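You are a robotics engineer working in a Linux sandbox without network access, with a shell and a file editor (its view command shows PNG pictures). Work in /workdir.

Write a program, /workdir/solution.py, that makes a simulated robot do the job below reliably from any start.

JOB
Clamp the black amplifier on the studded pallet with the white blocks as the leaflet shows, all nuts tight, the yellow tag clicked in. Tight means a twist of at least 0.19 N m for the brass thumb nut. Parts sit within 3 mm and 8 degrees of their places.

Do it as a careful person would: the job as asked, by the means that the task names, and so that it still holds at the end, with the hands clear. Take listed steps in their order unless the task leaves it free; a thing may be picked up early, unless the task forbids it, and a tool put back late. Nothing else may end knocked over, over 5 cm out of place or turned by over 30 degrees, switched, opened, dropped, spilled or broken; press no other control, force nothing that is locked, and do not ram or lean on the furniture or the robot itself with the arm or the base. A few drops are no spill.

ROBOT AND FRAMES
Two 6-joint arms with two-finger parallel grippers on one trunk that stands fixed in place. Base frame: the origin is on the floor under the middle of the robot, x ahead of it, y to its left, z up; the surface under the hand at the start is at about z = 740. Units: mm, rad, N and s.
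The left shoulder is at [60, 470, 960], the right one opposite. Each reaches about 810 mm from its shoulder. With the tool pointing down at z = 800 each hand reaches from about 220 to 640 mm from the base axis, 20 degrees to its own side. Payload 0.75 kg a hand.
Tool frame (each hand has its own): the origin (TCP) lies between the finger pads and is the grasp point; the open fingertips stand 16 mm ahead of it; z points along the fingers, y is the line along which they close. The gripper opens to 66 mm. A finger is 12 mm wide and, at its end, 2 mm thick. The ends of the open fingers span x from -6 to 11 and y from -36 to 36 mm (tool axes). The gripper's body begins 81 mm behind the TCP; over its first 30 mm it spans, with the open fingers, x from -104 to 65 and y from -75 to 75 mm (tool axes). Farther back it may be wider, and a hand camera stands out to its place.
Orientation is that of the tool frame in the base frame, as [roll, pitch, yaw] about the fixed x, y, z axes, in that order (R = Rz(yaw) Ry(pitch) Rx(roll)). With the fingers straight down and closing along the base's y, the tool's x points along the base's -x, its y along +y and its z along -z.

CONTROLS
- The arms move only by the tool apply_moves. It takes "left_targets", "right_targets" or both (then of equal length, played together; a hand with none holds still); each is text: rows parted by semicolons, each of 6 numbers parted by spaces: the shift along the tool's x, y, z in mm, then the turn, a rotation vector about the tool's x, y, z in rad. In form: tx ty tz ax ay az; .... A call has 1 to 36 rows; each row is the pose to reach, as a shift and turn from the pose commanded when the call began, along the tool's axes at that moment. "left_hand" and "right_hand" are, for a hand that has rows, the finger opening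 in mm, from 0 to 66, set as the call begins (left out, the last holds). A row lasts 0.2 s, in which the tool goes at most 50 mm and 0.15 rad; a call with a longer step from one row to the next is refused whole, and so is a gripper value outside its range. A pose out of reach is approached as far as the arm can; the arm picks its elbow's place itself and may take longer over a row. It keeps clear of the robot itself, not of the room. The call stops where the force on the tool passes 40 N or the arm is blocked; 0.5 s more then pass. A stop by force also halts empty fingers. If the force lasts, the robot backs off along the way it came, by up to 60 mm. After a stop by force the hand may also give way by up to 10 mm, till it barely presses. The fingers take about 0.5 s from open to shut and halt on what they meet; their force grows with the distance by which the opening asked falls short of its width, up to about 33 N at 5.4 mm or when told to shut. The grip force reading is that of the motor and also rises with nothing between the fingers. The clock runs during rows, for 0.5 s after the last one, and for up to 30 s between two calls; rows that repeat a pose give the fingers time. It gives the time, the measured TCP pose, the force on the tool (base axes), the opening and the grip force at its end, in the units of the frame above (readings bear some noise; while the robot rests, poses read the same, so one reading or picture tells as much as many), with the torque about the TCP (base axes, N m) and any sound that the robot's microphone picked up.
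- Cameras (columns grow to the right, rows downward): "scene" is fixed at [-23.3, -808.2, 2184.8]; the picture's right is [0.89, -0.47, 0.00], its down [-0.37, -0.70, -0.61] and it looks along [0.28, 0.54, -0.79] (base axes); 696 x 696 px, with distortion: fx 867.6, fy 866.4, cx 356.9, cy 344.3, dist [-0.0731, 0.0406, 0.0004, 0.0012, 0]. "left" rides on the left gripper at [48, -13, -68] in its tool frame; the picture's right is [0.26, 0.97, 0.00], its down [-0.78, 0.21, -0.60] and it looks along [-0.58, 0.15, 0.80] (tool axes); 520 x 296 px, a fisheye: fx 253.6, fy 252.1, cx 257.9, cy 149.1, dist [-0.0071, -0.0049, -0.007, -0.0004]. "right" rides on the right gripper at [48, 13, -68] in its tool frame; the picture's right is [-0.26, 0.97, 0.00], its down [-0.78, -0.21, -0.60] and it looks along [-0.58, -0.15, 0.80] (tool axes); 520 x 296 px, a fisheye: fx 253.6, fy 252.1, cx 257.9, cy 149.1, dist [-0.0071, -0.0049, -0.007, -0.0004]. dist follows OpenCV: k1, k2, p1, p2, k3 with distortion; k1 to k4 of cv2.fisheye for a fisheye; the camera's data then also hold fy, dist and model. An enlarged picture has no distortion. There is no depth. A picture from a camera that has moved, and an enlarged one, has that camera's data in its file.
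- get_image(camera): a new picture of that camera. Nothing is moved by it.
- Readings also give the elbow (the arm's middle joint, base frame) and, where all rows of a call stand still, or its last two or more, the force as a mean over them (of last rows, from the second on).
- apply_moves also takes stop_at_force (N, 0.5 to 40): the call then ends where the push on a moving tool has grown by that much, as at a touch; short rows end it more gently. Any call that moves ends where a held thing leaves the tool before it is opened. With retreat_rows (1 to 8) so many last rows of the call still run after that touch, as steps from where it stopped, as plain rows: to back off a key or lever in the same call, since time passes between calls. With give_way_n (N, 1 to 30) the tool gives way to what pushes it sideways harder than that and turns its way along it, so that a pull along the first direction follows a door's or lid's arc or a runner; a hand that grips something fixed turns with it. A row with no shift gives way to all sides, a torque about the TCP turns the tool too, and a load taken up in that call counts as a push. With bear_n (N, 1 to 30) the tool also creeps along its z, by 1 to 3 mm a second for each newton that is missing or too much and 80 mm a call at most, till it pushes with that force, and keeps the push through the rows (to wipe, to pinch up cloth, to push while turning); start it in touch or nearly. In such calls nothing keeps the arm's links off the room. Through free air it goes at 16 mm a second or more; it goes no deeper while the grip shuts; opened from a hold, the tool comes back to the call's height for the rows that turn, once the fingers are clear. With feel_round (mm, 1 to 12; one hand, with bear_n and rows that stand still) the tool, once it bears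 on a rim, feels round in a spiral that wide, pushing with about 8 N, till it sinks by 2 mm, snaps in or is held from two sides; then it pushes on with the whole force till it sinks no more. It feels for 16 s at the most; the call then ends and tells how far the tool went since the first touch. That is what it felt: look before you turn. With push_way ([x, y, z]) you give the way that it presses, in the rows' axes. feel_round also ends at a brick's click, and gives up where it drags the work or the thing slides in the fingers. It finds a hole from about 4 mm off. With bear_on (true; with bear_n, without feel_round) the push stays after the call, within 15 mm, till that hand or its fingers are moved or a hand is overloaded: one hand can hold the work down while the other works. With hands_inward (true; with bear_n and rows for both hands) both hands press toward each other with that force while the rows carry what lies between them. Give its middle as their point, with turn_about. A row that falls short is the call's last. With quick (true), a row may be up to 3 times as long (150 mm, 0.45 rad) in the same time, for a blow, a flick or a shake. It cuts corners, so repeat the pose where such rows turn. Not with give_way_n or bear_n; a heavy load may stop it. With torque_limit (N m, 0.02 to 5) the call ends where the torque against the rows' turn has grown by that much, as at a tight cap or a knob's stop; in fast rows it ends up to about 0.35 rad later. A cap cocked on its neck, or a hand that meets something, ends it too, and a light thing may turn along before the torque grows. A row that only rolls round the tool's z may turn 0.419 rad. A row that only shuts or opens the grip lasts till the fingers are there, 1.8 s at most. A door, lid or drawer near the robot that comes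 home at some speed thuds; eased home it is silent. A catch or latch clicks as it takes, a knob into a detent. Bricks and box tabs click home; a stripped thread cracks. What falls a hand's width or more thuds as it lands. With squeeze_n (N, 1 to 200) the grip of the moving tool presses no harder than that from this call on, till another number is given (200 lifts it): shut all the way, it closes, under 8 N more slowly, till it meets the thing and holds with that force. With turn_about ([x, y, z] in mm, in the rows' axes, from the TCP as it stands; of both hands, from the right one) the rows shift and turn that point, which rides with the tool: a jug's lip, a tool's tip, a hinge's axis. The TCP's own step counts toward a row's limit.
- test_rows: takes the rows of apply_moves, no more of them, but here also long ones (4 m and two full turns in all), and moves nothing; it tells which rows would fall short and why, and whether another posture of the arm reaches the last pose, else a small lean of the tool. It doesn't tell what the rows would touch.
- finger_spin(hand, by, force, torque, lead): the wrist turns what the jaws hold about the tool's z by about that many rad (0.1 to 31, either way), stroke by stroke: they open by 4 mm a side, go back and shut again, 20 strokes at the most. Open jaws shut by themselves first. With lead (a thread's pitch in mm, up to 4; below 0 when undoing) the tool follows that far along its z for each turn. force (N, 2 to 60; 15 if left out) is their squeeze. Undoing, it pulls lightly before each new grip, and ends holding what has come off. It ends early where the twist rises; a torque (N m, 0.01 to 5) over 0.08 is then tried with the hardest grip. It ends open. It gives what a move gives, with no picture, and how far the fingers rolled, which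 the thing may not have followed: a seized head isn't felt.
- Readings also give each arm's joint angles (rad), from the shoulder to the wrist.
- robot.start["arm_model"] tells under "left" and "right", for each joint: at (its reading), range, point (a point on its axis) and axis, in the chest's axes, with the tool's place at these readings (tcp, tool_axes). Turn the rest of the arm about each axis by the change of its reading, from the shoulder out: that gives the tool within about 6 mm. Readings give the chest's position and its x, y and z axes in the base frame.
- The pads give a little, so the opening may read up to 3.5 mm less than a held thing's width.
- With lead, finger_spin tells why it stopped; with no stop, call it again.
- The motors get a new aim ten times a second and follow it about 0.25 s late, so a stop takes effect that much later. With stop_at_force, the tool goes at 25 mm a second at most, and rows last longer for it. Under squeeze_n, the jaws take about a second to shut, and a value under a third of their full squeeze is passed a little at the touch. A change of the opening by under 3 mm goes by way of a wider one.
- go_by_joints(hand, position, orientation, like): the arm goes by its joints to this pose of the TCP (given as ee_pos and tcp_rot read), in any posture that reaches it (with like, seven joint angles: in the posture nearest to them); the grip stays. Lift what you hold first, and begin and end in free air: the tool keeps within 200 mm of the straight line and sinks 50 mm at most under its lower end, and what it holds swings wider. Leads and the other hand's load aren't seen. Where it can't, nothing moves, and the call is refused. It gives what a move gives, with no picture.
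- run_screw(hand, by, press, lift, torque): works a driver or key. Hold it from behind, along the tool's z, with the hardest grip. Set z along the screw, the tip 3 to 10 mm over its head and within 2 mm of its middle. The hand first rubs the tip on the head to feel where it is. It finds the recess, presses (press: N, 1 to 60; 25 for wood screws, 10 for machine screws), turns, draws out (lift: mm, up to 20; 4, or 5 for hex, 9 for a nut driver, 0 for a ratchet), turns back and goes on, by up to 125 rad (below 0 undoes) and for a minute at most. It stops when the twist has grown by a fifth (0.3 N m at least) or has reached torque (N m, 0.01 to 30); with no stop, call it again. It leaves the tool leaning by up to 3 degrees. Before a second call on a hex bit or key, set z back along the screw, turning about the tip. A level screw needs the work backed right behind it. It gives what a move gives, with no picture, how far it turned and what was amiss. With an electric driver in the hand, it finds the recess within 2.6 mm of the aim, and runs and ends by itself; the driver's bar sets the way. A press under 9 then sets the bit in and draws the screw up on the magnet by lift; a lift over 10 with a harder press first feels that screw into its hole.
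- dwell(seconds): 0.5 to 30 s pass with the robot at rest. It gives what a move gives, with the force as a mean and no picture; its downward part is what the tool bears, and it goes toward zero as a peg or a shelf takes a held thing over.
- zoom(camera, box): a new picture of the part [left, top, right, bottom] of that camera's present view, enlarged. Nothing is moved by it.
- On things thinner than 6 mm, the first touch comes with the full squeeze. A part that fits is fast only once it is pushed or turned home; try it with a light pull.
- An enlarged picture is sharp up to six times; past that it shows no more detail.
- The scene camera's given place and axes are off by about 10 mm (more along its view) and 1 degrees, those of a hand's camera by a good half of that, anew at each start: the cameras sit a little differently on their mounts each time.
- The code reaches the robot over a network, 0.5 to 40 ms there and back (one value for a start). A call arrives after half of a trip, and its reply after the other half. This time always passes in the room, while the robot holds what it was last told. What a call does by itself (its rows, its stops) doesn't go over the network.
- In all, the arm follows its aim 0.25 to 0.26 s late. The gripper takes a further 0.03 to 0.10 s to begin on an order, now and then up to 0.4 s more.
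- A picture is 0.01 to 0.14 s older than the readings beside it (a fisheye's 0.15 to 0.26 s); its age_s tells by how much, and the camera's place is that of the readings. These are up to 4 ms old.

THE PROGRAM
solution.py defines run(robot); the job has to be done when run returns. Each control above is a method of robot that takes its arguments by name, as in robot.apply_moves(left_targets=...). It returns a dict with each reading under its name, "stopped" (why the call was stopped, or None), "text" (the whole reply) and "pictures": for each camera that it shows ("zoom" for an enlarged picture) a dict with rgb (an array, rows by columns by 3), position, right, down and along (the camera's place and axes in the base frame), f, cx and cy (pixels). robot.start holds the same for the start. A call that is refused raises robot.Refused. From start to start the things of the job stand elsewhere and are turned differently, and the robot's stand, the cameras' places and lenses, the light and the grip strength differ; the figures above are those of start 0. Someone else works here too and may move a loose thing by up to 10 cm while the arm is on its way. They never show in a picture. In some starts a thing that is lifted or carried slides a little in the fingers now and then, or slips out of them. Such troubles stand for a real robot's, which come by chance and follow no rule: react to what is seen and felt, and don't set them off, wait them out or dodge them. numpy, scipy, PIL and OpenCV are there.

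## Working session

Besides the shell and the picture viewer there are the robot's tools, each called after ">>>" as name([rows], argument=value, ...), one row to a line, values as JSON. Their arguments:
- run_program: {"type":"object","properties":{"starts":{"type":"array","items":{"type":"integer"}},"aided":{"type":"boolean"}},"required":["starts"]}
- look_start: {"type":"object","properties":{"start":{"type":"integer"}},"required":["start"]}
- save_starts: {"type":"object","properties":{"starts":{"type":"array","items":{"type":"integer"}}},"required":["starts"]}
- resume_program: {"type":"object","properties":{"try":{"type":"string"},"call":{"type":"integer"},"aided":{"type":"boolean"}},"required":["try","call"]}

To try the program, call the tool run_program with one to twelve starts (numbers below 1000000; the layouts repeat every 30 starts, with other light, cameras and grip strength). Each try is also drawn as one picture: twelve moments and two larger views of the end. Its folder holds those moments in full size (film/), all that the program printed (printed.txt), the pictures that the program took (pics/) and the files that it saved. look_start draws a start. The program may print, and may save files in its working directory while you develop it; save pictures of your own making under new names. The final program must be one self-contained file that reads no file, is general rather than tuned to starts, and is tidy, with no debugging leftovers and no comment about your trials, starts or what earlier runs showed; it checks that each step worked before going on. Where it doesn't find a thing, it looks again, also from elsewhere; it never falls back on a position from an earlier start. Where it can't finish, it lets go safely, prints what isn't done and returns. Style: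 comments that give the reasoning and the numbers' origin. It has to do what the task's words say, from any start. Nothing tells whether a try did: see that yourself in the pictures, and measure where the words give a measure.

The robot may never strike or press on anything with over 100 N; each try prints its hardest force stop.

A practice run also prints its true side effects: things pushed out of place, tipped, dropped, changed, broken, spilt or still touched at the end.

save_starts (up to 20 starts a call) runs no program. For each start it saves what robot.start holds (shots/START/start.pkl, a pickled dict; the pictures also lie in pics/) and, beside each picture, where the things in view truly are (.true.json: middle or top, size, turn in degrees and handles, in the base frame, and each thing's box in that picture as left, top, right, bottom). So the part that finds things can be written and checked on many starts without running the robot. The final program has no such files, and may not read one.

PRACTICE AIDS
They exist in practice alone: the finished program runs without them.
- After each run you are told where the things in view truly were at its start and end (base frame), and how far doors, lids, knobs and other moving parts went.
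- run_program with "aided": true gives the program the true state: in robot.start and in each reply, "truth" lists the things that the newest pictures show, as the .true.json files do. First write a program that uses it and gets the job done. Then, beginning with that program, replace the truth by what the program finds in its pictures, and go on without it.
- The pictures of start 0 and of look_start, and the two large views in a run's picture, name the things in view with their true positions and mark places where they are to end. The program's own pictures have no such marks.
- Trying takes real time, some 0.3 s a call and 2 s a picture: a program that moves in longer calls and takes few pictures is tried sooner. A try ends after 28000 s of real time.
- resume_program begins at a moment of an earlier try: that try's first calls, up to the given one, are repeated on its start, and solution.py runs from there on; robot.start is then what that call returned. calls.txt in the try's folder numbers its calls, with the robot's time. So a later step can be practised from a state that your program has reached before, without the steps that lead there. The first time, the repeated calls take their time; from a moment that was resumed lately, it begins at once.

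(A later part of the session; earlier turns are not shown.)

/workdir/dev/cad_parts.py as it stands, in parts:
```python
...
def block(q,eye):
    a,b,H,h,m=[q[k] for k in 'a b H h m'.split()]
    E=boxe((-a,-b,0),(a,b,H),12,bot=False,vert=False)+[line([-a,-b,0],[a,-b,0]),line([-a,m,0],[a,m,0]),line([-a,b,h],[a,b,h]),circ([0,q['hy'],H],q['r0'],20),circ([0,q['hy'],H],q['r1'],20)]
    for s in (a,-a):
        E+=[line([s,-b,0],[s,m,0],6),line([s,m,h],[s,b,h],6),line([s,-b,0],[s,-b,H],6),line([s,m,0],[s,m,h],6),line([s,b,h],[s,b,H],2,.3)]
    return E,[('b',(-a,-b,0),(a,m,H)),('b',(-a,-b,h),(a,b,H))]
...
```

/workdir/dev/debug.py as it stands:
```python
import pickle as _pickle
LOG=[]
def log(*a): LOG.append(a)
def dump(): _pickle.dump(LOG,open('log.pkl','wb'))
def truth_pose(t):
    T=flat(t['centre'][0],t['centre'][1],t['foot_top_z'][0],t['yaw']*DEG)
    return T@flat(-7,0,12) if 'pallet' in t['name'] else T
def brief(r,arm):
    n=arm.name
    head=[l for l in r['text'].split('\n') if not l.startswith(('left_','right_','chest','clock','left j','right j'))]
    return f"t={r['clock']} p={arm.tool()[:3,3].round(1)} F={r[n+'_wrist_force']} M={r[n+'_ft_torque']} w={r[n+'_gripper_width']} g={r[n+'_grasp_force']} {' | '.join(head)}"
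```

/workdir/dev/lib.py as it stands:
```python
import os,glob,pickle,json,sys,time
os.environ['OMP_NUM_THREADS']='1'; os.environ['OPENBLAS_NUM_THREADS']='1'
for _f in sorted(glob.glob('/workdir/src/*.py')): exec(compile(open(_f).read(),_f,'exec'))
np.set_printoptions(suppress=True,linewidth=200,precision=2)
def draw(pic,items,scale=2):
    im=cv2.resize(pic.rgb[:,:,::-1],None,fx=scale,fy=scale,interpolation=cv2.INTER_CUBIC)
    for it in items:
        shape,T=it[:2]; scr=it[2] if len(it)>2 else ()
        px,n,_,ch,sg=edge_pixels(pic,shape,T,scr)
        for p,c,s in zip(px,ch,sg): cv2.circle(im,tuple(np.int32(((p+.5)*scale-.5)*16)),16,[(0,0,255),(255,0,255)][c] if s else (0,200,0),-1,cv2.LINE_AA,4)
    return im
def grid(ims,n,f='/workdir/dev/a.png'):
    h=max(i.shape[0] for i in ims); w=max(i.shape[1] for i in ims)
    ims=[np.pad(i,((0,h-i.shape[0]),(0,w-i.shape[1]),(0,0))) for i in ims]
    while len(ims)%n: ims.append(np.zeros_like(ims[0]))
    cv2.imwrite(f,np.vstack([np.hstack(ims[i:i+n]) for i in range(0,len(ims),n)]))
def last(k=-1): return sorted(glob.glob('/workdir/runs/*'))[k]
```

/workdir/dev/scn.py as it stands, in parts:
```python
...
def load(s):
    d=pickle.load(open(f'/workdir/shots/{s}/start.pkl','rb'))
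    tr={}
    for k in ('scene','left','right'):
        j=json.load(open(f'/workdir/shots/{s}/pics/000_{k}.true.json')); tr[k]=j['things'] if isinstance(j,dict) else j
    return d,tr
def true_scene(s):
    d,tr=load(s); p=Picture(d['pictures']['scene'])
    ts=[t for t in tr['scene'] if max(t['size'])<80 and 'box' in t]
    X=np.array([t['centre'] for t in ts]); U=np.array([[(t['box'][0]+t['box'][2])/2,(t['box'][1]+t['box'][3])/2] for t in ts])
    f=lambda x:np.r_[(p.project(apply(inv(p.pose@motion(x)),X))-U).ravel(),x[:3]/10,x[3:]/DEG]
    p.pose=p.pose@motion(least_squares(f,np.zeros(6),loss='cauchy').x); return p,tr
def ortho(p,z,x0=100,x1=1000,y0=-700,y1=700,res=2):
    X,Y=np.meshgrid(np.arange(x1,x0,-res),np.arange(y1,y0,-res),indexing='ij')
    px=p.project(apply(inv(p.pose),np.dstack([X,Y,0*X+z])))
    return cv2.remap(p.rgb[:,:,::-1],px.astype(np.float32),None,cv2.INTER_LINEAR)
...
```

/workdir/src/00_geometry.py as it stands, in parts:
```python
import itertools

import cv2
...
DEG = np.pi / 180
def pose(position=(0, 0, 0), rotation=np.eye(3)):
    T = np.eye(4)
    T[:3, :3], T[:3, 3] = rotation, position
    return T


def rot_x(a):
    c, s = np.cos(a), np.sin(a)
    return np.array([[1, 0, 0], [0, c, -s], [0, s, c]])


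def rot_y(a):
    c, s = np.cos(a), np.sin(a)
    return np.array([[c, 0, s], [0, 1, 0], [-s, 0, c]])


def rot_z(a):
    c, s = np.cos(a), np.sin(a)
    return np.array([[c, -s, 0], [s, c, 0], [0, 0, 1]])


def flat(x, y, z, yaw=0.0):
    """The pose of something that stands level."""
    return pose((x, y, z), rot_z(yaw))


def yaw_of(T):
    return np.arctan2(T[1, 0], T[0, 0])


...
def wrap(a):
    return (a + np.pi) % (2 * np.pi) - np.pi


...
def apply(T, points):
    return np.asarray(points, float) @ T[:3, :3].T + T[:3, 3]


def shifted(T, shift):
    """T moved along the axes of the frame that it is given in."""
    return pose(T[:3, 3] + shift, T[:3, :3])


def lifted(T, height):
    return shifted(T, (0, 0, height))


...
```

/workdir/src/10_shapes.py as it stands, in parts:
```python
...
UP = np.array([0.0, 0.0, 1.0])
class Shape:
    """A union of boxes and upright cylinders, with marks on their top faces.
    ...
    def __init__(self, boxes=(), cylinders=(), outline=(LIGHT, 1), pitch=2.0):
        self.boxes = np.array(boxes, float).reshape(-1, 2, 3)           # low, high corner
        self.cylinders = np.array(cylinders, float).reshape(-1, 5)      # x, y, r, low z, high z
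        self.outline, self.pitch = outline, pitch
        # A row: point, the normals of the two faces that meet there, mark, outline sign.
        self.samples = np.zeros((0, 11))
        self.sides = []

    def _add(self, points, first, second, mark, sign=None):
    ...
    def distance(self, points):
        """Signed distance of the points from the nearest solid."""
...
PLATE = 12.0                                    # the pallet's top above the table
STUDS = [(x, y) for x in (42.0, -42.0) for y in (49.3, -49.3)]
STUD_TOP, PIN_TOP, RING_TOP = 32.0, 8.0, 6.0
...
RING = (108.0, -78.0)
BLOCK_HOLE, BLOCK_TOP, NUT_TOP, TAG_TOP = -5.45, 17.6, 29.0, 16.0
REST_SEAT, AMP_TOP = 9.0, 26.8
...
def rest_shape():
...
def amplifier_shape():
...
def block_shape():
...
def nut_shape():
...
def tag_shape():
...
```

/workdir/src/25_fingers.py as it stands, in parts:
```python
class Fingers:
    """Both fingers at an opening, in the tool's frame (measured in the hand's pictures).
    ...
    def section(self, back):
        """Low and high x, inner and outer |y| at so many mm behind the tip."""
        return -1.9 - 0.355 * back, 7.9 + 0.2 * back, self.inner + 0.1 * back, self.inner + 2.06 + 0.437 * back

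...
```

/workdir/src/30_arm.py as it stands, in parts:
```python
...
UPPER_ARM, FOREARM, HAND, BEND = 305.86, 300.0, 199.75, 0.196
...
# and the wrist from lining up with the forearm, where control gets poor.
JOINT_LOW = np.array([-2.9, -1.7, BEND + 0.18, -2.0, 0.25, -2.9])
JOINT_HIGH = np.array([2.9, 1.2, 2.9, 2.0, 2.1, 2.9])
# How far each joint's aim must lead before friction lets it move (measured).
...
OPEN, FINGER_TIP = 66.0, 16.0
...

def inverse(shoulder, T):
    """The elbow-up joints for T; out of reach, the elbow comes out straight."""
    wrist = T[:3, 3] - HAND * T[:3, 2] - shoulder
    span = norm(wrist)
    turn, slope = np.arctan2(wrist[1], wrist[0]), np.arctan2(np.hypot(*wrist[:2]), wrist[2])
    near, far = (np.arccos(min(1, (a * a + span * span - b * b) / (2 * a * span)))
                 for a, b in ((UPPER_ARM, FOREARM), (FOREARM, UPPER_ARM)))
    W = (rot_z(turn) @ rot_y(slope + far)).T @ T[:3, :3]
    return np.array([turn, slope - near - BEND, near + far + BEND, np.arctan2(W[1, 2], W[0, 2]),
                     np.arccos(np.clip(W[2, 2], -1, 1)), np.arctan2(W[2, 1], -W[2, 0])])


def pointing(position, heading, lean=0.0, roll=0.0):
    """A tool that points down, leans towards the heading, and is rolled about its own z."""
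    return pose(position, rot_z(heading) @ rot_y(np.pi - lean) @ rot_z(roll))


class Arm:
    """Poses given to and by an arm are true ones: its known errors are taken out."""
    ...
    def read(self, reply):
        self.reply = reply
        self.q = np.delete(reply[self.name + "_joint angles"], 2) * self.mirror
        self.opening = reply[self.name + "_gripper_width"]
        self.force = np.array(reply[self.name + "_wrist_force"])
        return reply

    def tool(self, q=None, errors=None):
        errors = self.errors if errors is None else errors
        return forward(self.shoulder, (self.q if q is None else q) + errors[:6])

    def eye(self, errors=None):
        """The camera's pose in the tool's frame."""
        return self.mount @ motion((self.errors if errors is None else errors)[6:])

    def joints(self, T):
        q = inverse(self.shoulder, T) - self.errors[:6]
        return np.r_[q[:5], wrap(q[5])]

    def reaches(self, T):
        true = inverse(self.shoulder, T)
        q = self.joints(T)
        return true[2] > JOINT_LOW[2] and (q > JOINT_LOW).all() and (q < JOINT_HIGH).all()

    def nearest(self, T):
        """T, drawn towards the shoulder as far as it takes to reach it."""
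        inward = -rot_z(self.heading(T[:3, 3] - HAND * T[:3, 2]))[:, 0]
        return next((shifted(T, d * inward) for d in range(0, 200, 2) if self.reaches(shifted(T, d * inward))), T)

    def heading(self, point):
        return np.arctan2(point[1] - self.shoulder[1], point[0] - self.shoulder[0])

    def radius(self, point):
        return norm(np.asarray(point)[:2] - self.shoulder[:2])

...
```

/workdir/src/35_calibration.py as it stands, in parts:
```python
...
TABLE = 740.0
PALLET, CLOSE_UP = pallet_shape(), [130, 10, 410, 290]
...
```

>>> resume_program(try="runs/013_start24", call=173)

```text
start 24: the program ran to its end; ended at 406 s after 39 calls; force stops 0; side effects: none; picture: runs/017_start24/film.png
truly, at the start (base frame, mm): studded pallet middle [398.0, 23.0, 762.0], turned -90.0 degrees; blue rest middle [280.0, 226.0, 749.0], turned 5.0 degrees; blue rest middle [588.0, 283.0, 749.0], turned -23.0 degrees; black amplifier middle [434.0, 283.0, 754.0], turned 74.0 degrees; white clamp block middle [422.0, -185.0, 749.0], turned -97.0 degrees; white clamp block middle [271.0, -301.0, 749.0], turned -136.0 degrees; white clamp block middle [632.0, -313.0, 749.0], turned -118.0 degrees; white clamp block middle [585.0, -199.0, 749.0], turned 133.0 degrees; brass thumb nut middle [437.0, -248.0, 754.0], turned 104.0 degrees; brass thumb nut middle [490.0, -234.0, 754.0], turned -110.0 degrees; brass thumb nut middle [497.0, -291.0, 754.0], turned -117.0 degrees; brass thumb nut middle [390.0, -317.0, 754.0], turned 1.0 degrees; yellow code tag middle [619.0, -55.0, 748.0], turned -112.0 degrees; box of nitrile gloves middle [621.0, -570.0, 1064.0], turned -90.0 degrees
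truly, at the end (base frame, mm): studded pallet middle [399.0, 22.0, 762.0], turned -90.0 degrees; blue rest middle [399.0, 97.0, 761.0], turned 90.0 degrees; blue rest middle [588.0, 283.0, 749.0], turned -23.0 degrees; black amplifier middle [400.0, 30.0, 775.0], turned -90.0 degrees; white clamp block middle [443.0, -13.0, 761.0], turned 90.0 degrees; white clamp block middle [632.0, -313.0, 749.0], turned -118.0 degrees; white clamp block middle [311.0, -9.0, 765.0], turned -154.0 degrees; brass thumb nut middle [437.0, -248.0, 754.0], turned 104.0 degrees; brass thumb nut middle [490.0, -234.0, 754.0], turned -110.0 degrees; brass thumb nut middle [497.0, -291.0, 754.0], turned -117.0 degrees; brass thumb nut middle [390.0, -317.0, 754.0], turned 1.0 degrees; yellow code tag middle [321.0, -79.0, 760.0], turned -111.0 degrees; leaflet middle [759.0, -6.0, 873.0], turned -87.0 degrees
lean 35.00000000000003
  fit tag 111 117 [1.5, 3.9, 0.1, 0.0, 0.0, 0.0]
  at [0.6, -1.3, -5.2, -0.1, -0.2, -0.4]
  grip t=358.6 p=[615.3 -54.9 767. ] F=[6.5, 5.7, -0.1] M=[-0.08, 0.08, 0.03] w=24.5 g=25.9 
  hover [1.9, -0.0, -1.1, -0.2, -0.1, -0.2]
  fit tag held 101 108 [-0.2, -1.3, 0.4, -0.3, -0.4, 0.0]
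  fit pallet 123 127 [-0.8, 0.4, -0.4, -0.0, -0.1, 0.4]
  fit tag held zoom 108 108 [-0.5, -0.1, 0.5, -0.2, -0.0, 0.0]
  above [0.3, -0.4, -0.7, -0.3, -0.2, 0.2]
  down 3 t=374.5 p=[318.7 -81.  783.4] F=[-1.3, -2.8, 3.3] M=[-0.02, 0.0, 0.02] w=24.5 g=25.8  [-0.2, -0.4, -5.1, -0.2, -0.1, 0.2]
  down 6 t=376.0 p=[319.3 -80.8 779.9] F=[0.2, -1.8, 2.8] M=[-0.03, -0.03, 0.0] w=24.5 g=25.5  [-0.7, -0.5, -1.5, -0.1, 0.2, -0.0]
  down 9 t=377.6 p=[319.6 -80.8 778.3] F=[-0.9, -3.6, 7.0] M=[-0.08, -0.03, 0.0] w=24.5 g=25.7 heard: snap [-1.1, -0.6, 0.1, -0.4, 0.2, 0.2]
  fit tag set 126 142 [0.5, 1.6, -2.1, -0.0, -0.1, 0.0]
5 t=397.5 p=[324.8 -77.3 784.2] F=[1.1, 2.3, 7.0] M=[-0.05, 0.09, 0.0] w=9.1 g=0.0  [-0.3, 1.0, 0.1, 0.3, 0.0, 0.0]
10 t=398.7 p=[325.  -77.  784.9] F=[2.4, 3.6, 9.7] M=[-0.08, 0.08, 0.0] w=9.1 g=0.0  [-0.5, 0.7, -0.6, 0.1, 0.1, 0.0]
14 t=399.8 p=[324.9 -77.1 784.4] F=[1.5, 1.8, 11.7] M=[-0.09, 0.01, -0.03] w=9.1 g=0.1  [-0.4, 0.8, -0.1, 0.1, 0.2, 0.0]
18 t=400.9 p=[324.7 -77.4 784.4] F=[0.4, 0.9, 13.1] M=[0.09, -0.09, -0.01] w=9.1 g=0.1  [-0.2, 1.1, -0.1, -0.0, 0.2, 0.0]
22 t=402.1 p=[324.7 -77.4 784.4] F=[0.3, 1.3, 16.9] M=[0.06, -0.02, 0.03] w=9.1 g=0.0  [-0.2, 1.1, -0.1, -0.0, 0.2, 0.0]
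26 t=403.2 p=[324.7 -77.4 784.4] F=[0.6, 1.1, 18.2] M=[0.11, -0.06, 0.02] w=9.1 g=0.1  [-0.2, 1.1, -0.1, -0.0, 0.2, 0.1]
30 t=404.3 p=[324.7 -77.4 784.4] F=[0.4, 1.7, 20.6] M=[0.06, -0.14, -0.03] w=9.1 g=0.0  [-0.2, 1.1, -0.1, -0.0, 0.2, 0.1]
  fit tag pressed 127 143 [0.0, 2.2, -2.1, 0.1, -0.1, 0.0]
['stopped', 'text', 'clock', 'chest position', 'chest axes', 'pictures']
```

```bash
cd /workdir
cd dev && cat > t13.py <<'E'
from scn import *
out={}
for s in range(30):
    p,tr=true_scene(s); d,_=load(s); im=ortho(p,740,100,1000,-700,700,2).astype(float)+1
    b,g,r=im.transpose(2,0,1); m=((g/r>1.18)&(b/g<1.15)&(b/g>.75)&(g>30)).astype(np.uint8); m=cv2.morphologyEx(m,cv2.MORPH_OPEN,np.ones((7,7)))
    i,j=np.nonzero(m); X=1000-2*i; Y=700-2*j
    f,rr,l=np.percentile(X,.1),np.percentile(Y,.1),np.percentile(Y,99.9)
    A=[Arm(type('R',(),{'start':d}),n) for n in('left','right')]
    print(s,f,rr,l,[(a.tool()[:3,3].round().tolist(),round(a.radius(a.tool()[:3,3])),a.q[3:].round(1).tolist()) for a in A])
E
python t13.py
```

```text
0 196.0 -298.0 488.0 [([316.0, 160.0, 1062.0], 402, [-0.0, 1.6, -0.9]), ([346.0, -61.0, 971.0], 499, [0.0, 1.5, 1.0])]
1 198.0 -397.68399999999997 388.0 [([334.0, 116.0, 1020.0], 448, [-0.0, 1.6, -0.9]), ([371.0, -193.0, 1031.0], 416, [0.0, 1.6, 0.7])]
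2 198.0 -398.0 390.0 [([328.0, 131.0, 1038.0], 432, [-0.0, 1.6, -0.9]), ([262.0, -125.0, 1078.0], 400, [0.0, 1.7, 1.0])]
3 200.0 -482.0 298.0 [([288.0, 16.0, 1059.0], 508, [-0.0, 1.9, -1.1]), ([358.0, -385.0, 1035.0], 310, [0.0, 1.5, 0.3])]
4 248.0 -494.0 288.0 [([346.0, 67.0, 1000.0], 495, [-0.0, 1.6, -0.9]), ([351.0, -227.0, 1078.0], 379, [0.0, 1.7, 0.7])]
5 248.0 -284.0 500.0 [([388.0, 330.0, 1039.0], 357, [0.0, 1.5, -0.4]), ([345.0, -69.0, 1004.0], 492, [0.0, 1.6, 0.9])]
6 250.0 -332.0 452.0 [([325.0, 140.0, 1044.0], 424, [-0.0, 1.6, -0.9]), ([328.0, -132.0, 1044.0], 431, [0.0, 1.6, 0.9])]
7 250.0 -392.0 390.0 [([333.0, 118.0, 989.0], 446, [-0.0, 1.5, -0.9]), ([336.0, -106.0, 1044.0], 457, [0.0, 1.7, 0.9])]
8 248.0 -396.0 390.0 [([400.0, 203.0, 993.0], 432, [-0.0, 1.5, -0.7]), ([382.0, -168.0, 974.0], 442, [0.0, 1.4, 0.8])]
9 250.0 -286.0 496.0 [([318.0, 153.0, 1068.0], 409, [-0.0, 1.7, -0.9]), ([341.0, -84.0, 981.0], 477, [0.0, 1.5, 0.9])]
10 250.0 -334.0 438.0 [([327.0, 134.0, 1001.0], 429, [-0.0, 1.5, -0.9]), ([342.0, -693.0, 1038.0], 359, [-0.0, 1.5, -0.7])]
11 298.0 -406.0 386.0 [([318.0, 156.0, 1030.0], 406, [-0.0, 1.5, -0.9]), ([326.0, -136.0, 1047.0], 426, [0.0, 1.6, 0.9])]
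12 196.0 -392.0 392.0 [([311.0, 168.0, 1051.0], 393, [-0.0, 1.6, -0.9]), ([330.0, -124.0, 1017.0], 439, [0.0, 1.5, 0.9])]
13 246.0 -402.0 390.0 [([277.0, 84.0, 1059.0], 443, [-0.0, 1.7, -1.1]), ([387.0, -153.0, 978.0], 456, [0.0, 1.5, 0.8])]
14 250.0 -484.0 306.0 [([336.0, 106.0, 1035.0], 457, [-0.0, 1.6, -0.9]), ([319.0, -153.0, 1055.0], 409, [0.0, 1.6, 0.9])]
15 250.0 -436.0 338.0 [([339.0, 101.0, 1036.0], 463, [-0.0, 1.7, -0.9]), ([423.0, -335.0, 992.0], 387, [0.0, 1.4, 0.3])]
16 248.0 -336.0 454.0 [([360.0, 212.0, 1055.0], 396, [-0.0, 1.6, -0.7]), ([277.0, -80.0, 1071.0], 447, [0.0, 1.8, 1.1])]
17 248.0 -434.0 352.0 [([337.0, 105.0, 978.0], 458, [-0.0, 1.5, -0.9]), ([310.0, -171.0, 1070.0], 390, [-0.0, 1.7, 0.9])]
18 198.0 -286.0 498.0 [([374.0, 272.0, 1060.0], 371, [-0.0, 1.6, -0.6]), ([336.0, -105.0, 1025.0], 458, [0.0, 1.6, 0.9])]
19 200.0 -436.0 336.0 [([352.0, 31.0, 976.0], 527, [-0.0, 1.7, -1.0]), ([461.0, -343.0, 991.0], 421, [0.0, 1.4, 0.3])]
20 248.0 -400.0 388.0 [([327.0, 135.0, 993.0], 428, [-0.0, 1.5, -0.9]), ([325.0, -136.0, 1015.0], 426, [0.0, 1.5, 0.9])]
21 198.0 -300.0 492.0 [([366.0, 258.0, 1024.0], 372, [-0.0, 1.5, -0.6]), ([287.0, -27.0, 1009.0], 498, [0.0, 1.7, 1.1])]
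22 246.0 -362.0 440.0 [([308.0, 176.0, 1060.0], 384, [-0.0, 1.6, -0.9]), ([343.0, -80.0, 988.0], 482, [-0.0, 1.5, 0.9])]
23 248.0 -456.0 338.0 [([335.0, 111.0, 978.0], 452, [-0.0, 1.4, -0.9]), ([359.0, -213.0, 1055.0], 395, [0.0, 1.6, 0.7])]
24 198.0 -388.0 388.0 [([341.0, 88.0, 1021.0], 475, [-0.0, 1.6, -0.9]), ([410.0, -245.0, 1010.0], 416, [-0.0, 1.5, 0.6])]
25 246.0 -450.0 340.0 [([340.0, 95.0, 971.0], 468, [-0.0, 1.5, -0.9]), ([323.0, -142.0, 993.0], 420, [0.0, 1.4, 0.9])]
26 198.0 -386.0 388.0 [([373.0, 188.0, 1015.0], 421, [-0.0, 1.5, -0.7]), ([326.0, -136.0, 1004.0], 427, [0.0, 1.5, 0.9])]
27 200.0 -496.0 288.0 [([339.0, 100.0, 1002.0], 463, [-0.0, 1.5, -0.9]), ([362.0, -208.0, 1029.0], 400, [0.0, 1.5, 0.7])]
28 212.0 -384.0 406.0 [([336.0, 108.0, 1018.0], 455, [-0.0, 1.6, -0.9]), ([422.0, -235.0, 999.0], 431, [0.0, 1.5, 0.6])]
29 198.0 -286.0 488.0 [([418.0, 252.0, 997.0], 419, [-0.0, 1.5, -0.5]), ([344.0, -86.0, 1038.0], 478, [0.0, 1.7, 0.9])]
```

View /workdir/dev/leaf.png

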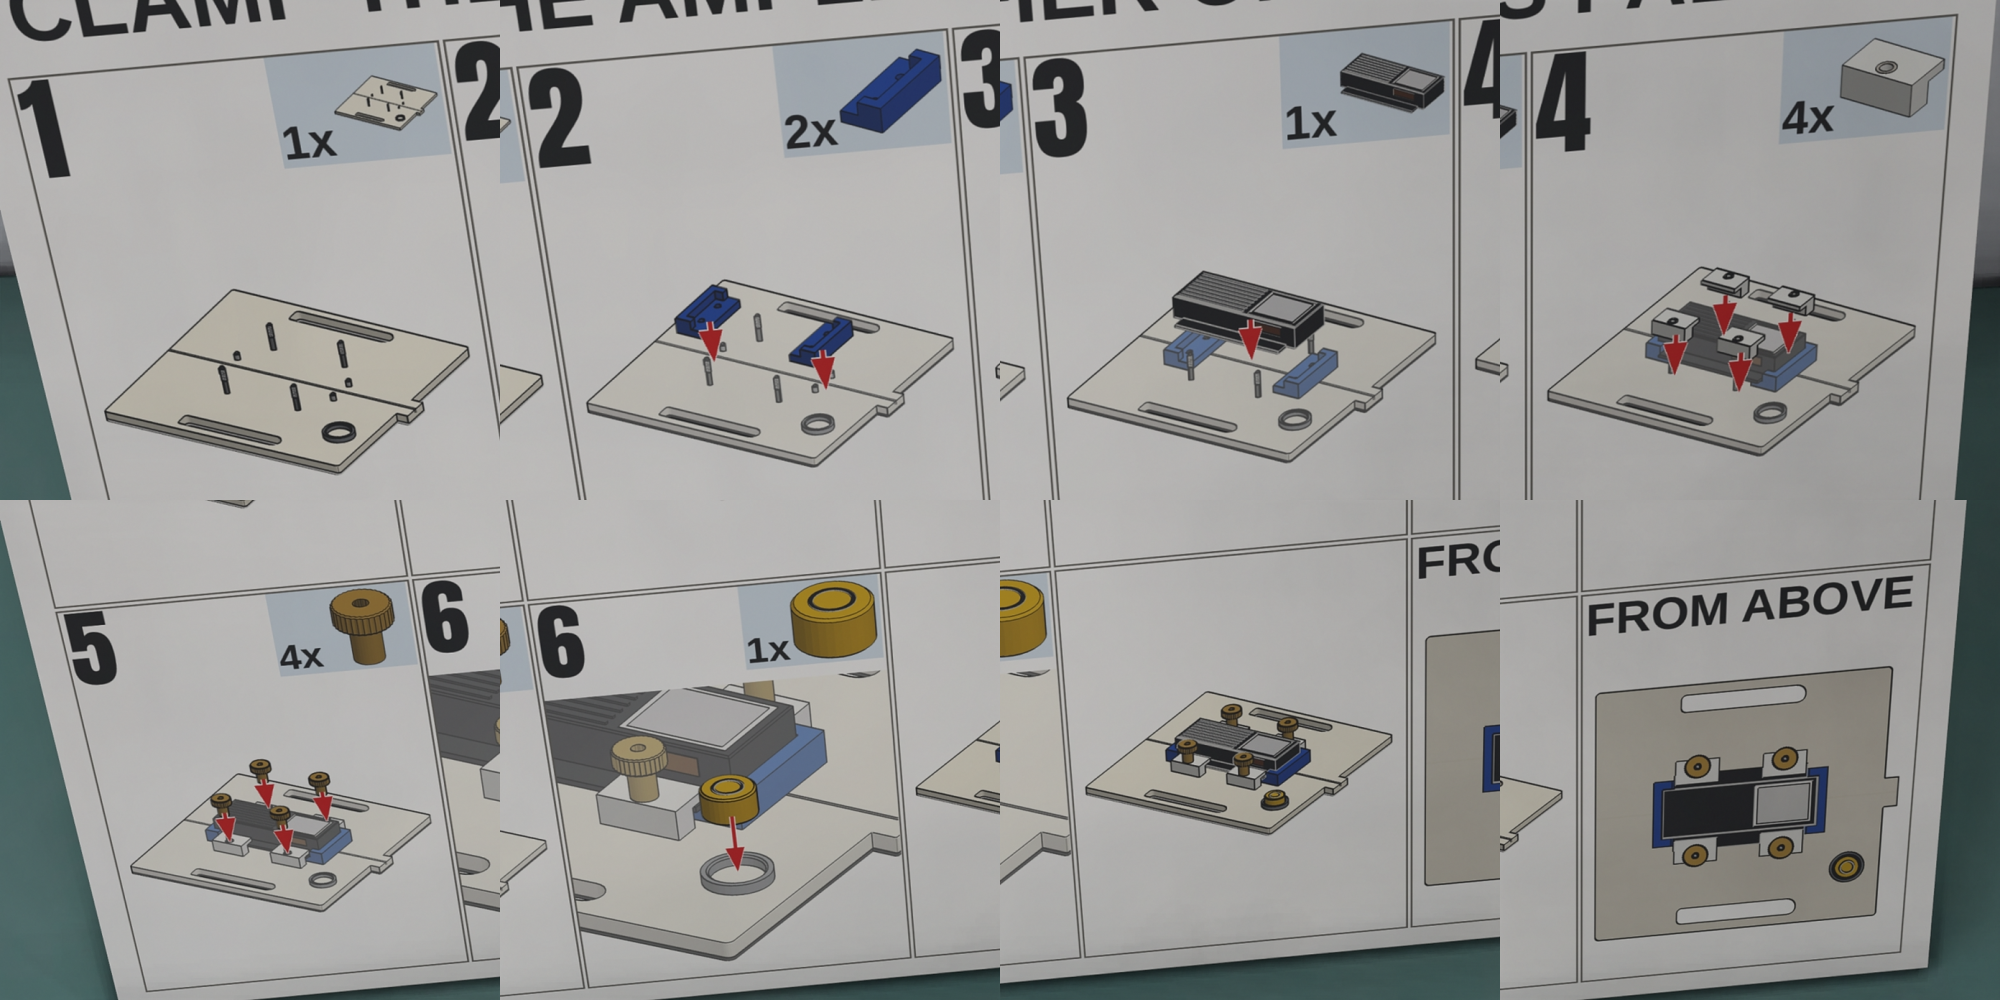

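```bash
cd /workdir && python - <<'E'
s=open('src/30_arm.py').read()
old=s[s.index("def inverse(shoulder, T):"):s.index("def pointing(")]
new='''def inverse(shoulder, T):
    """The elbow-up joints for one pose or many; out of reach, the elbow comes out straight."""
    x, y, z = np.moveaxis(T[..., :3, 3] - HAND * T[..., :3, 2] - shoulder, -1, 0)
    span, turn, slope = np.sqrt(x * x + y * y + z * z), np.arctan2(y, x), np.arctan2(np.hypot(x, y), z)
    near, far = (np.arccos(np.minimum(1, (a * a + span * span - b * b) / (2 * a * span)))
                 for a, b in ((UPPER_ARM, FOREARM), (FOREARM, UPPER_ARM)))
    c, s, cp, sp = (v[..., None] for v in (np.cos(turn), np.sin(turn), np.cos(slope + far), np.sin(slope + far)))
    out, side, up = c * T[..., 0, :3] + s * T[..., 1, :3], c * T[..., 1, :3] - s * T[..., 0, :3], T[..., 2, :3]
    under, along = cp * out - sp * up, sp * out + cp * up               # the tool's axes, seen by the forearm
    return np.stack([turn, slope - near - BEND, near + far + BEND, np.arctan2(side[..., 2], under[..., 2]),
                     np.arccos(np.clip(along[..., 2], -1, 1)), np.arctan2(along[..., 1], -along[..., 0])], -1)


'''
s=s.replace(old,new)
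old=s[s.index("    def joints(self, T):"):s.index("    def nearest(self, T):")]
new='''    def joints(self, T):
        return wrap(inverse(self.shoulder, T) - self.errors[:6])

    def strain(self, T):
        """How awkward tool poses are: 0 when easy, about 1 when poor, infinite out of reach."""
        q = self.joints(T)
        elbow = q[..., 2] + min(self.errors[2], 0)
        fits = (q > JOINT_LOW).all(-1) & (q < JOINT_HIGH).all(-1) & (elbow > JOINT_LOW[2])
        lean = np.arccos(np.clip(-T[..., 2, 2], -1, 1))
        return np.where(fits, (lean / 0.8) ** 2 + np.maximum(0.75 - elbow, 0) ** 2 * 10
                        + 0.3 * (q[..., 5] / 2.9) ** 4 + 0.1 * q[..., 3] ** 2, np.inf)

    def reaches(self, T):
        return np.isfinite(self.strain(T))

'''
s=s.replace(old,new)
s=s.replace("BEND + 0.18","BEND + 0.26").replace("JOINT_HIGH = np.array([2.9, 1.2,","JOINT_HIGH = np.array([2.9, 1.19,")
open('src/30_arm.py','w').write(s)
E
cat > src/40_parts.py <<'E'
# ---------------------------------------------------------------------------
# The kinds of parts: how each may be held, and where it belongs.
# ---------------------------------------------------------------------------

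GREEN, WHITE, BLACK, BLUE, GOLD = range(1, 6)       # the classes of a pixel's colour
PAD = 3.0                                           # the fingertips' middle, along the tool's x
ACROSS_X, ACROSS_Y, ACROSS_Z = rot_z(np.pi / 2), np.eye(3), rot_x(np.pi / 2)
ALL_ROUND = [rot_z(a) for a in np.arange(12) * np.pi / 12]
TURNS = np.array([flat(0, 0, 0, a) for a in np.arange(24) * np.pi / 12])


class Kind:
    """A hold is: the ways to close, the width there, the middle of the faces that
    are held, and how far past that the fingertips go along the part's x, y and z.
    Each gives grasps (tool poses in the part's frame) all round its closing axis.

    entry is how far above its seat the part first meets the pin, stud or wall that
    guides it, and places are its seats in the pallet's frame.
    """

    def __init__(self, name, shape, colour, holds, entry=0.0, places=(), is_round=False):
        self.name, self.shape, self.colour = name, shape, colour
        self.entry, self.places, self.is_round = entry, places, is_round
        grasps, widths = [], []
        for ways, width, middle, depth in holds:
            for way, pitch, flip in itertools.product(ways, np.arange(48) * np.pi / 24, (0, np.pi)):
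                R = way @ rot_y(pitch) @ rot_z(flip)
                grasps.append(pose(middle + depth * R[:, 2], R) @ pose((-PAD, 0, -FINGER_TIP)))
                widths.append(width)
        self.grasps, self.widths = np.array(grasps), np.array(widths)
        self.points = shape.samples[::1 + len(shape.samples) // 150, :3]
        self.middle = (self.points.min(0) + self.points.max(0)) / 2
        self.radius = norm(self.points - self.middle, axis=1).max()


REST = Kind("blue rest", rest_shape(), BLUE, [([ACROSS_X], 32, (0, 0, 6.5), (0, 4, 3.7))],
            PIN_TOP, [flat(68, 0, 0), flat(-68, 0, 0, np.pi)])
AMPLIFIER = Kind("amplifier", amplifier_shape(), BLACK, [([ACROSS_Y], 54, (0, 0, 15), (4, 0, 7))],
                 10.0, [flat(0, 0, REST_SEAT)])
BLOCK = Kind("white block", block_shape(), WHITE,
             [([ACROSS_X], 42, (0, -6, 9), (0, 3, 5)), ([ACROSS_Y], 26, (0, 0, 13.5), (4, 0, 1.5))],
             STUD_TOP, [flat(x, y, 0, np.pi * (y > 0)) @ flat(0, -BLOCK_HOLE, 0) for x, y in STUDS])
# A nut slides onto its stud's plain end till it meets the thread, 7 mm above the block.
NUT = Kind("thumb nut", nut_shape(), GOLD, [(ALL_ROUND, 24.8, (0, 0, 24.5), (2.5, 2.5, 4))],
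           7.5, [flat(x, y, STUD_TOP - 7.5) for x, y in STUDS], is_round=True)
TAG = Kind("yellow tag", tag_shape(), GOLD, [(ALL_ROUND, 26, (0, 0, 11.5), (2.5, 2.5, 2.5))],
           RING_TOP, [flat(*RING, 0)], is_round=True)
STEPS = [REST, AMPLIFIER, BLOCK, NUT, TAG]          # in the leaflet's order


class Part:
    """A loose part has a pose of its own; a fitted one has a place on the pallet."""

    def __init__(self, kind, T):
        self.kind, self.T, self.place, self.tight = kind, T, None, False

    def middle(self):
        return apply(self.T, self.kind.middle)


E
cat > src/50_room.py <<'E'
# ---------------------------------------------------------------------------
# What is where, and which moves keep clear of it.
# ---------------------------------------------------------------------------

def balls(low, high, radius=16.0):
    """Balls (x, y, z, radius) that fill a box and stand some mm out of it."""
    low, high = np.array(low) + 8, np.array(high) - 8
    lines = [np.linspace(a, b, int((b - a) / 20) + 2) for a, b in zip(low, high)]
    return [(*centre, radius) for centre in itertools.product(*lines)]


# The gripper behind its fingers, as seen in the scene camera: rail, motor, the
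# bracket on one side, the camera on the other, and the wrist.
GRIPPER = np.array(balls((-28, -77, -103), (25, 77, -68)) + balls((-45, -35, -135), (20, 35, -100))
                   + balls((-125, -28, -140), (-40, 28, -88)) + balls((33, -28, -85), (63, 28, -53))
                   + [(0, 0, z, 40) for z in (-150, -175, -200)])


@functools.lru_cache
def hand_balls(opening):
    fingers = []
    for back in (0, 3, 6, 10, 14, 19, 24, 30, 37, 45, 54, 64):
        x0, x1, y0, y1 = Fingers(opening).section(back)
        fingers += [(x, s * y, FINGER_TIP - back, 0.06 * back) for x in np.linspace(x0, x1, 3 + back // 12)
                    for y in np.linspace(y0, y1 + (6 if back > 40 else 0), 2 + back // 25) for s in (1, -1)]
    return np.vstack([fingers, GRIPPER])


def link_balls(arm, T):
    """The upper arm and the forearm, with the motor near its end, for the tool at T."""
    q = inverse(arm.shoulder, T)
    elbow = arm.shoulder + UPPER_ARM * (rot_z(q[0]) @ rot_y(q[1] + BEND))[:, 2]
    wrist = T[:3, 3] - HAND * T[:3, 2]
    return np.r_[np.c_[np.linspace(arm.shoulder, elbow, 10), np.full(10, 45)],
                 np.c_[np.linspace(elbow, wrist, 13), [45] * 4 + [32] * 5 + [48] * 3 + [40]]]


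def moved_balls(T, some):
    return np.c_[apply(T, some[:, :3]), some[:, 3]]


def backed(T, distance):
    """The tool drawn back along its fingers."""
    return shifted(T, -distance * T[:3, 2])


class Room:
    """The table, the pallet, the parts and the furniture, as far as they are known."""

    def __init__(self, arms):
        self.arms, self.parts = arms, []
        self.table, self.pallet = TABLE, None
        self.front = self.right = self.left = None          # the table's edges
        self.furniture = []                                 # (shape, pose)

    def set_table(self, front, right, left):
        self.front, self.right, self.left = front, right, left
        # A tall shelf stands against the table's right edge, from 230 mm behind its front.
        self.furniture = [(Shape([[(230, -1000, 0), (1000, 0, 2000)]]), flat(front, right, 0))]

    def set_leaflet(self, foot):
        """foot lies in the middle of its front edge; it is 420 mm wide and leans back by 30 degrees."""
        self.furniture.append((Shape([[(0, -210, -150), (200, 210, 320)]]), foot @ pose(rotation=rot_y(0.52))))

    def set_pallet(self, T):
        self.pallet = flat(*T[:2, 3], self.table + PLATE, yaw_of(T))
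        for part in self.parts:
            if part.place is not None:
                part.T = self.pallet @ part.place

    def loose(self, kind=None):
        return [part for part in self.parts if part.place is None and kind in (None, part.kind)]

    def fitted(self, kind=None):
        return [part for part in self.parts if part.place is not None and kind in (None, part.kind)]

    def things(self, without=None):
        return [(PALLET, self.pallet)] + [(part.kind.shape, part.T) for part in self.parts if part is not without]

    def gap(self, some, without=None, extra=()):
        """The least room that the balls leave, less the margin that each kind of obstacle needs."""
        points, radii = some[:, :3], some[:, 3]
        height = points[:, 2] - radii - self.table
        gaps = [height.min() + 1]
        gaps += [(shape.distance(apply(inv(T), points)) - radii).min() - 10 for shape, T in self.furniture]
        low = height < 100                                  # nothing on the table is taller
        for shape, T in self.things(without) + list(extra):
            near = low & (norm(points - T[:3, 3], axis=1) - radii < shape.extent + 20)
            if near.any():
                gaps.append((shape.distance(apply(inv(T), points[near])) - radii[near]).min())
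        return min(gaps)

    def arm_gap(self, arm, T, opening, without=None, extra=()):
        return self.gap(np.r_[moved_balls(T, hand_balls(opening)), link_balls(arm, T)], without, extra)

    def roomy_opening(self, arm, T, width, part, at, need):
        """The widest opening at which the hand can come to T round the part, lying at at, and go again."""
        for spare in (16, 10):
            opening = min(width + spare, OPEN)
            if all(self.arm_gap(arm, U, opening, part, [(part.kind.shape, at)]) > need
                   for U in (T, backed(T, 10), backed(T, 25), backed(T, 50), lifted(T, 15), lifted(T, 40))):
                return opening
        return None

    def free_spots(self, part, keep_free=()):
        """Level places where the part may wait, with room for the fingers round it."""
        radius = part.kind.radius
        grid = itertools.product(np.arange(self.front + radius + 15, 640, 30),
                                 np.arange(self.right + radius + 15, self.left - radius - 15, 30))
        spots = np.array([(x, y, self.table) for x, y in grid])
        spots = spots[PALLET.distance(apply(inv(self.pallet), spots)) > radius + 12]
        if radius < 45 and not keep_free:
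            spots = np.r_[spots, apply(self.pallet, [(x, y, 0) for x in (-108, 108) for y in (-90, -45, 0, 45, 90)]
                                       + [(x, y, 0) for x in (-60, 0, 60) for y in (-85, 85)])]
        posts = [(Shape(cylinders=PALLET.cylinders), self.pallet)]
        for shape, T in posts + self.things(part)[1:] + self.furniture + list(keep_free):
            spots = spots[shape.distance(apply(inv(T), spots + 5 * UP)) > radius + 12]
        return spots


# ---------------------------------------------------------------------------
# Planning. Many parts lie where only a leaning hand gets at them, or beyond
# the arm that can fit them; those are put down on the way and taken anew.
# ---------------------------------------------------------------------------

Move = collections.namedtuple("Move", "part arm grasp width opening target is_last cost")
REGRASP = 1.5           # putting a part down on the way counts as much as this strain


def strains(room, kind, poses):
    """Each arm's strain in each of the kind's grasps of a part at each of the poses."""
    table = np.full((len(room.arms), len(poses), len(kind.grasps)), np.inf, np.float32)
    rise = np.einsum("ij,gjk->igk", poses[:, 2, :3], kind.grasps[:, :3, 1:3])
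    i, g = np.nonzero((abs(rise[..., 0]) < 0.4) & (rise[..., 1] < -0.45))     # jaws level, hand from above
    for a, arm in enumerate(room.arms):
        table[a, i, g] = arm.strain(poses[i] @ kind.grasps[g])
    return table


def cheapest_chain(room, parts, goals, waits, need, barred):
    """The first move of the least awkward way from one of the parts to one of the goals.

    Costs come from the reach alone; clearance is checked only along the cheapest
    way, and a grasp that fails is struck out.
    """
    kind = parts[0].kind
    poses = np.array([part.T for part in parts] + list(goals) + list(waits))
    first, ends = len(parts), len(parts) + len(goals)
    cost = strains(room, kind, poses)
    used = np.nonzero(np.isfinite(cost).any((0, 1)))[0]
    cost, openings = cost[:, :, used], {}
    for (a, i, g), value in np.ndenumerate(cost[:, :first]):
        if np.isfinite(value) and barred(room.arms[a], parts[i], kind.grasps[used[g]]):
            cost[a, i, g] += 2 * REGRASP
    while len(used):
        to_go = np.full(len(poses), np.inf, np.float32)
        to_go[first:ends] = 0
        for _ in range(4 if len(waits) else 1):
            held = (cost + to_go[:, None]).min(1)
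            to_go[ends:] = (cost[:, ends:] + held[:, None]).min((0, 2), initial=np.inf) + REGRASP
        held = (cost + to_go[:, None]).min(1)
        total = cost[:, :first] + held[:, None]
        if not np.isfinite(total.min()):
            break
        a, i, g = np.unravel_index(total.argmin(), total.shape)
        part, chain = parts[i], []
        while True:
            j = (cost[a, :, g] + to_go).argmin()
            chain += [(a, i, g), (a, j, g)]
            if j < ends:
                break
            i, (a, g) = j, np.unravel_index((cost[:, j] + held).argmin(), held.shape)
        for a, i, g in chain:
            if (a, i, g) not in openings:
                openings[a, i, g] = room.roomy_opening(room.arms[a], poses[i] @ kind.grasps[used[g]],
                                                       kind.widths[used[g]], part, poses[i], need)
            if openings[a, i, g] is None:
                cost[a, i, g] = np.inf
        if all(openings[link] for link in chain):
            a, j, g = chain[1]
            return Move(part, room.arms[a], kind.grasps[used[g]], kind.widths[used[g]],
                        (openings[chain[0]], openings[chain[1]]), poses[j], j < ends, total.min())
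    return None


def plan(room, parts, goals, barred=lambda *_: False):
    """The next move that brings one of the parts (of one kind) towards one of the goals."""
    kind = parts[0].kind
    if kind.is_round:
        goals = [goal @ turn for goal in goals for turn in TURNS]
    for need in (2.2, 1.0):
        move = cheapest_chain(room, parts, goals, [], need, barred)
        if move is None or move.cost > REGRASP + 0.3:
            spots = room.free_spots(parts[0] if len(parts) == 1 else Part(kind, None))
            # The spots that both arms reach best, and some nearest to each shoulder's side.
            far = np.array([[arm.radius(spot) for spot in spots] for arm in room.arms])
            order = [np.argsort(far.max(0))[:20], *np.argsort(abs(far - 450) + 0.5 * far[::-1], axis=1)[:, :6]]
            waits = [shifted(turn, spot) for spot in spots[np.unique(np.concatenate(order))] for turn in TURNS[::2]]
            move = cheapest_chain(room, parts, goals, waits, need, barred)
        if move:
            return move
    return None


E
python - <<'E'
s=open('/workdir/src/00_geometry.py').read()
s=s.replace("import itertools\n","import collections\nimport functools\nimport itertools\n")
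s=s.rstrip()+"\n\n\n"
open('/workdir/src/00_geometry.py','w').write(s)
s=open('/workdir/src/10_shapes.py').read()
s=s.replace("""        self.outline, self.pitch = outline, pitch
""","""        self.outline, self.pitch = outline, pitch
        # No point of it is farther from its origin than this.
        self.extent = max([norm(abs(box).max(0)) for box in self.boxes]
                          + [np.hypot(np.hypot(x, y) + r, high) for x, y, r, _, high in self.cylinders])
""")
open('/workdir/src/10_shapes.py','w').write(s)
E
cd dev && cat > lay.py <<'E'
from scn import *
from debug import log
import builtins
EDGES={0:(198,-290),1:(198,-390),2:(198,-390),3:(198,-490),4:(248,-490),5:(248,-290),6:(248,-340),7:(248,-390),8:(248,-390),9:(248,-290),10:(248,-340),11:(298,-390),12:(198,-390),13:(248,-390),14:(248,-490),15:(248,-440),16:(248,-340),17:(248,-440),18:(198,-290),19:(198,-440),20:(248,-390),21:(198,-290),22:(248,-340),23:(248,-440),24:(198,-390),25:(248,-440),26:(198,-390),27:(198,-490),28:(198,-390),29:(198,-290)}
KINDS={'rest':REST,'amplifier':AMPLIFIER,'block':BLOCK,'nut':NUT,'tag':TAG}
def tpose(t):
    T=flat(t['centre'][0],t['centre'][1],t['foot_top_z'][0],t['yaw']*DEG)
    return T@flat(-7,0,12) if 'pallet' in t['name'] else T
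def layout(s):
    d,tr=load(s); R=type('R',(),{'start':d}); room=Room([Arm(R,'left'),Arm(R,'right')])
    f,r=EDGES[s]; room.set_table(f,r,r+780); seen={}
    for k in tr:
        for t in tr[k]: seen[(t['name'],*t['centre'])]=t
    for t in seen.values():
        if 'pallet' in t['name']: room.set_pallet(tpose(t))
        if 'leaflet' in t['name']: room.set_leaflet(flat(*t['centre'][:2],740,t['yaw']*DEG+np.pi/2)@flat(-96,0,0))
        for k in KINDS:
            if k in t['name']: room.parts.append(Part(KINDS[k],tpose(t)))
    return room
if __name__=='__main__':
    for s in range(30):
        room=layout(s); print(s,len(room.parts),len(room.furniture),end='; ')
E
python lay.py
```

```text
0 12 1; 1 12 1; 2 12 1; 3 12 1; 4 12 1; 5 12 1; 6 12 1; 7 12 1; 8 12 1; 9 12 1; 10 12 1; 11 12 1; 12 12 1; 13 12 2; 14 12 1; 15 12 1; 16 12 1; 17 12 1; 18 12 1; 19 12 2; 20 12 1; 21 12 1; 22 12 1; 23 12 1; 24 12 1; 25 12 1; 26 12 1; 27 12 2; 28 12 2; 29 12 2; 
```

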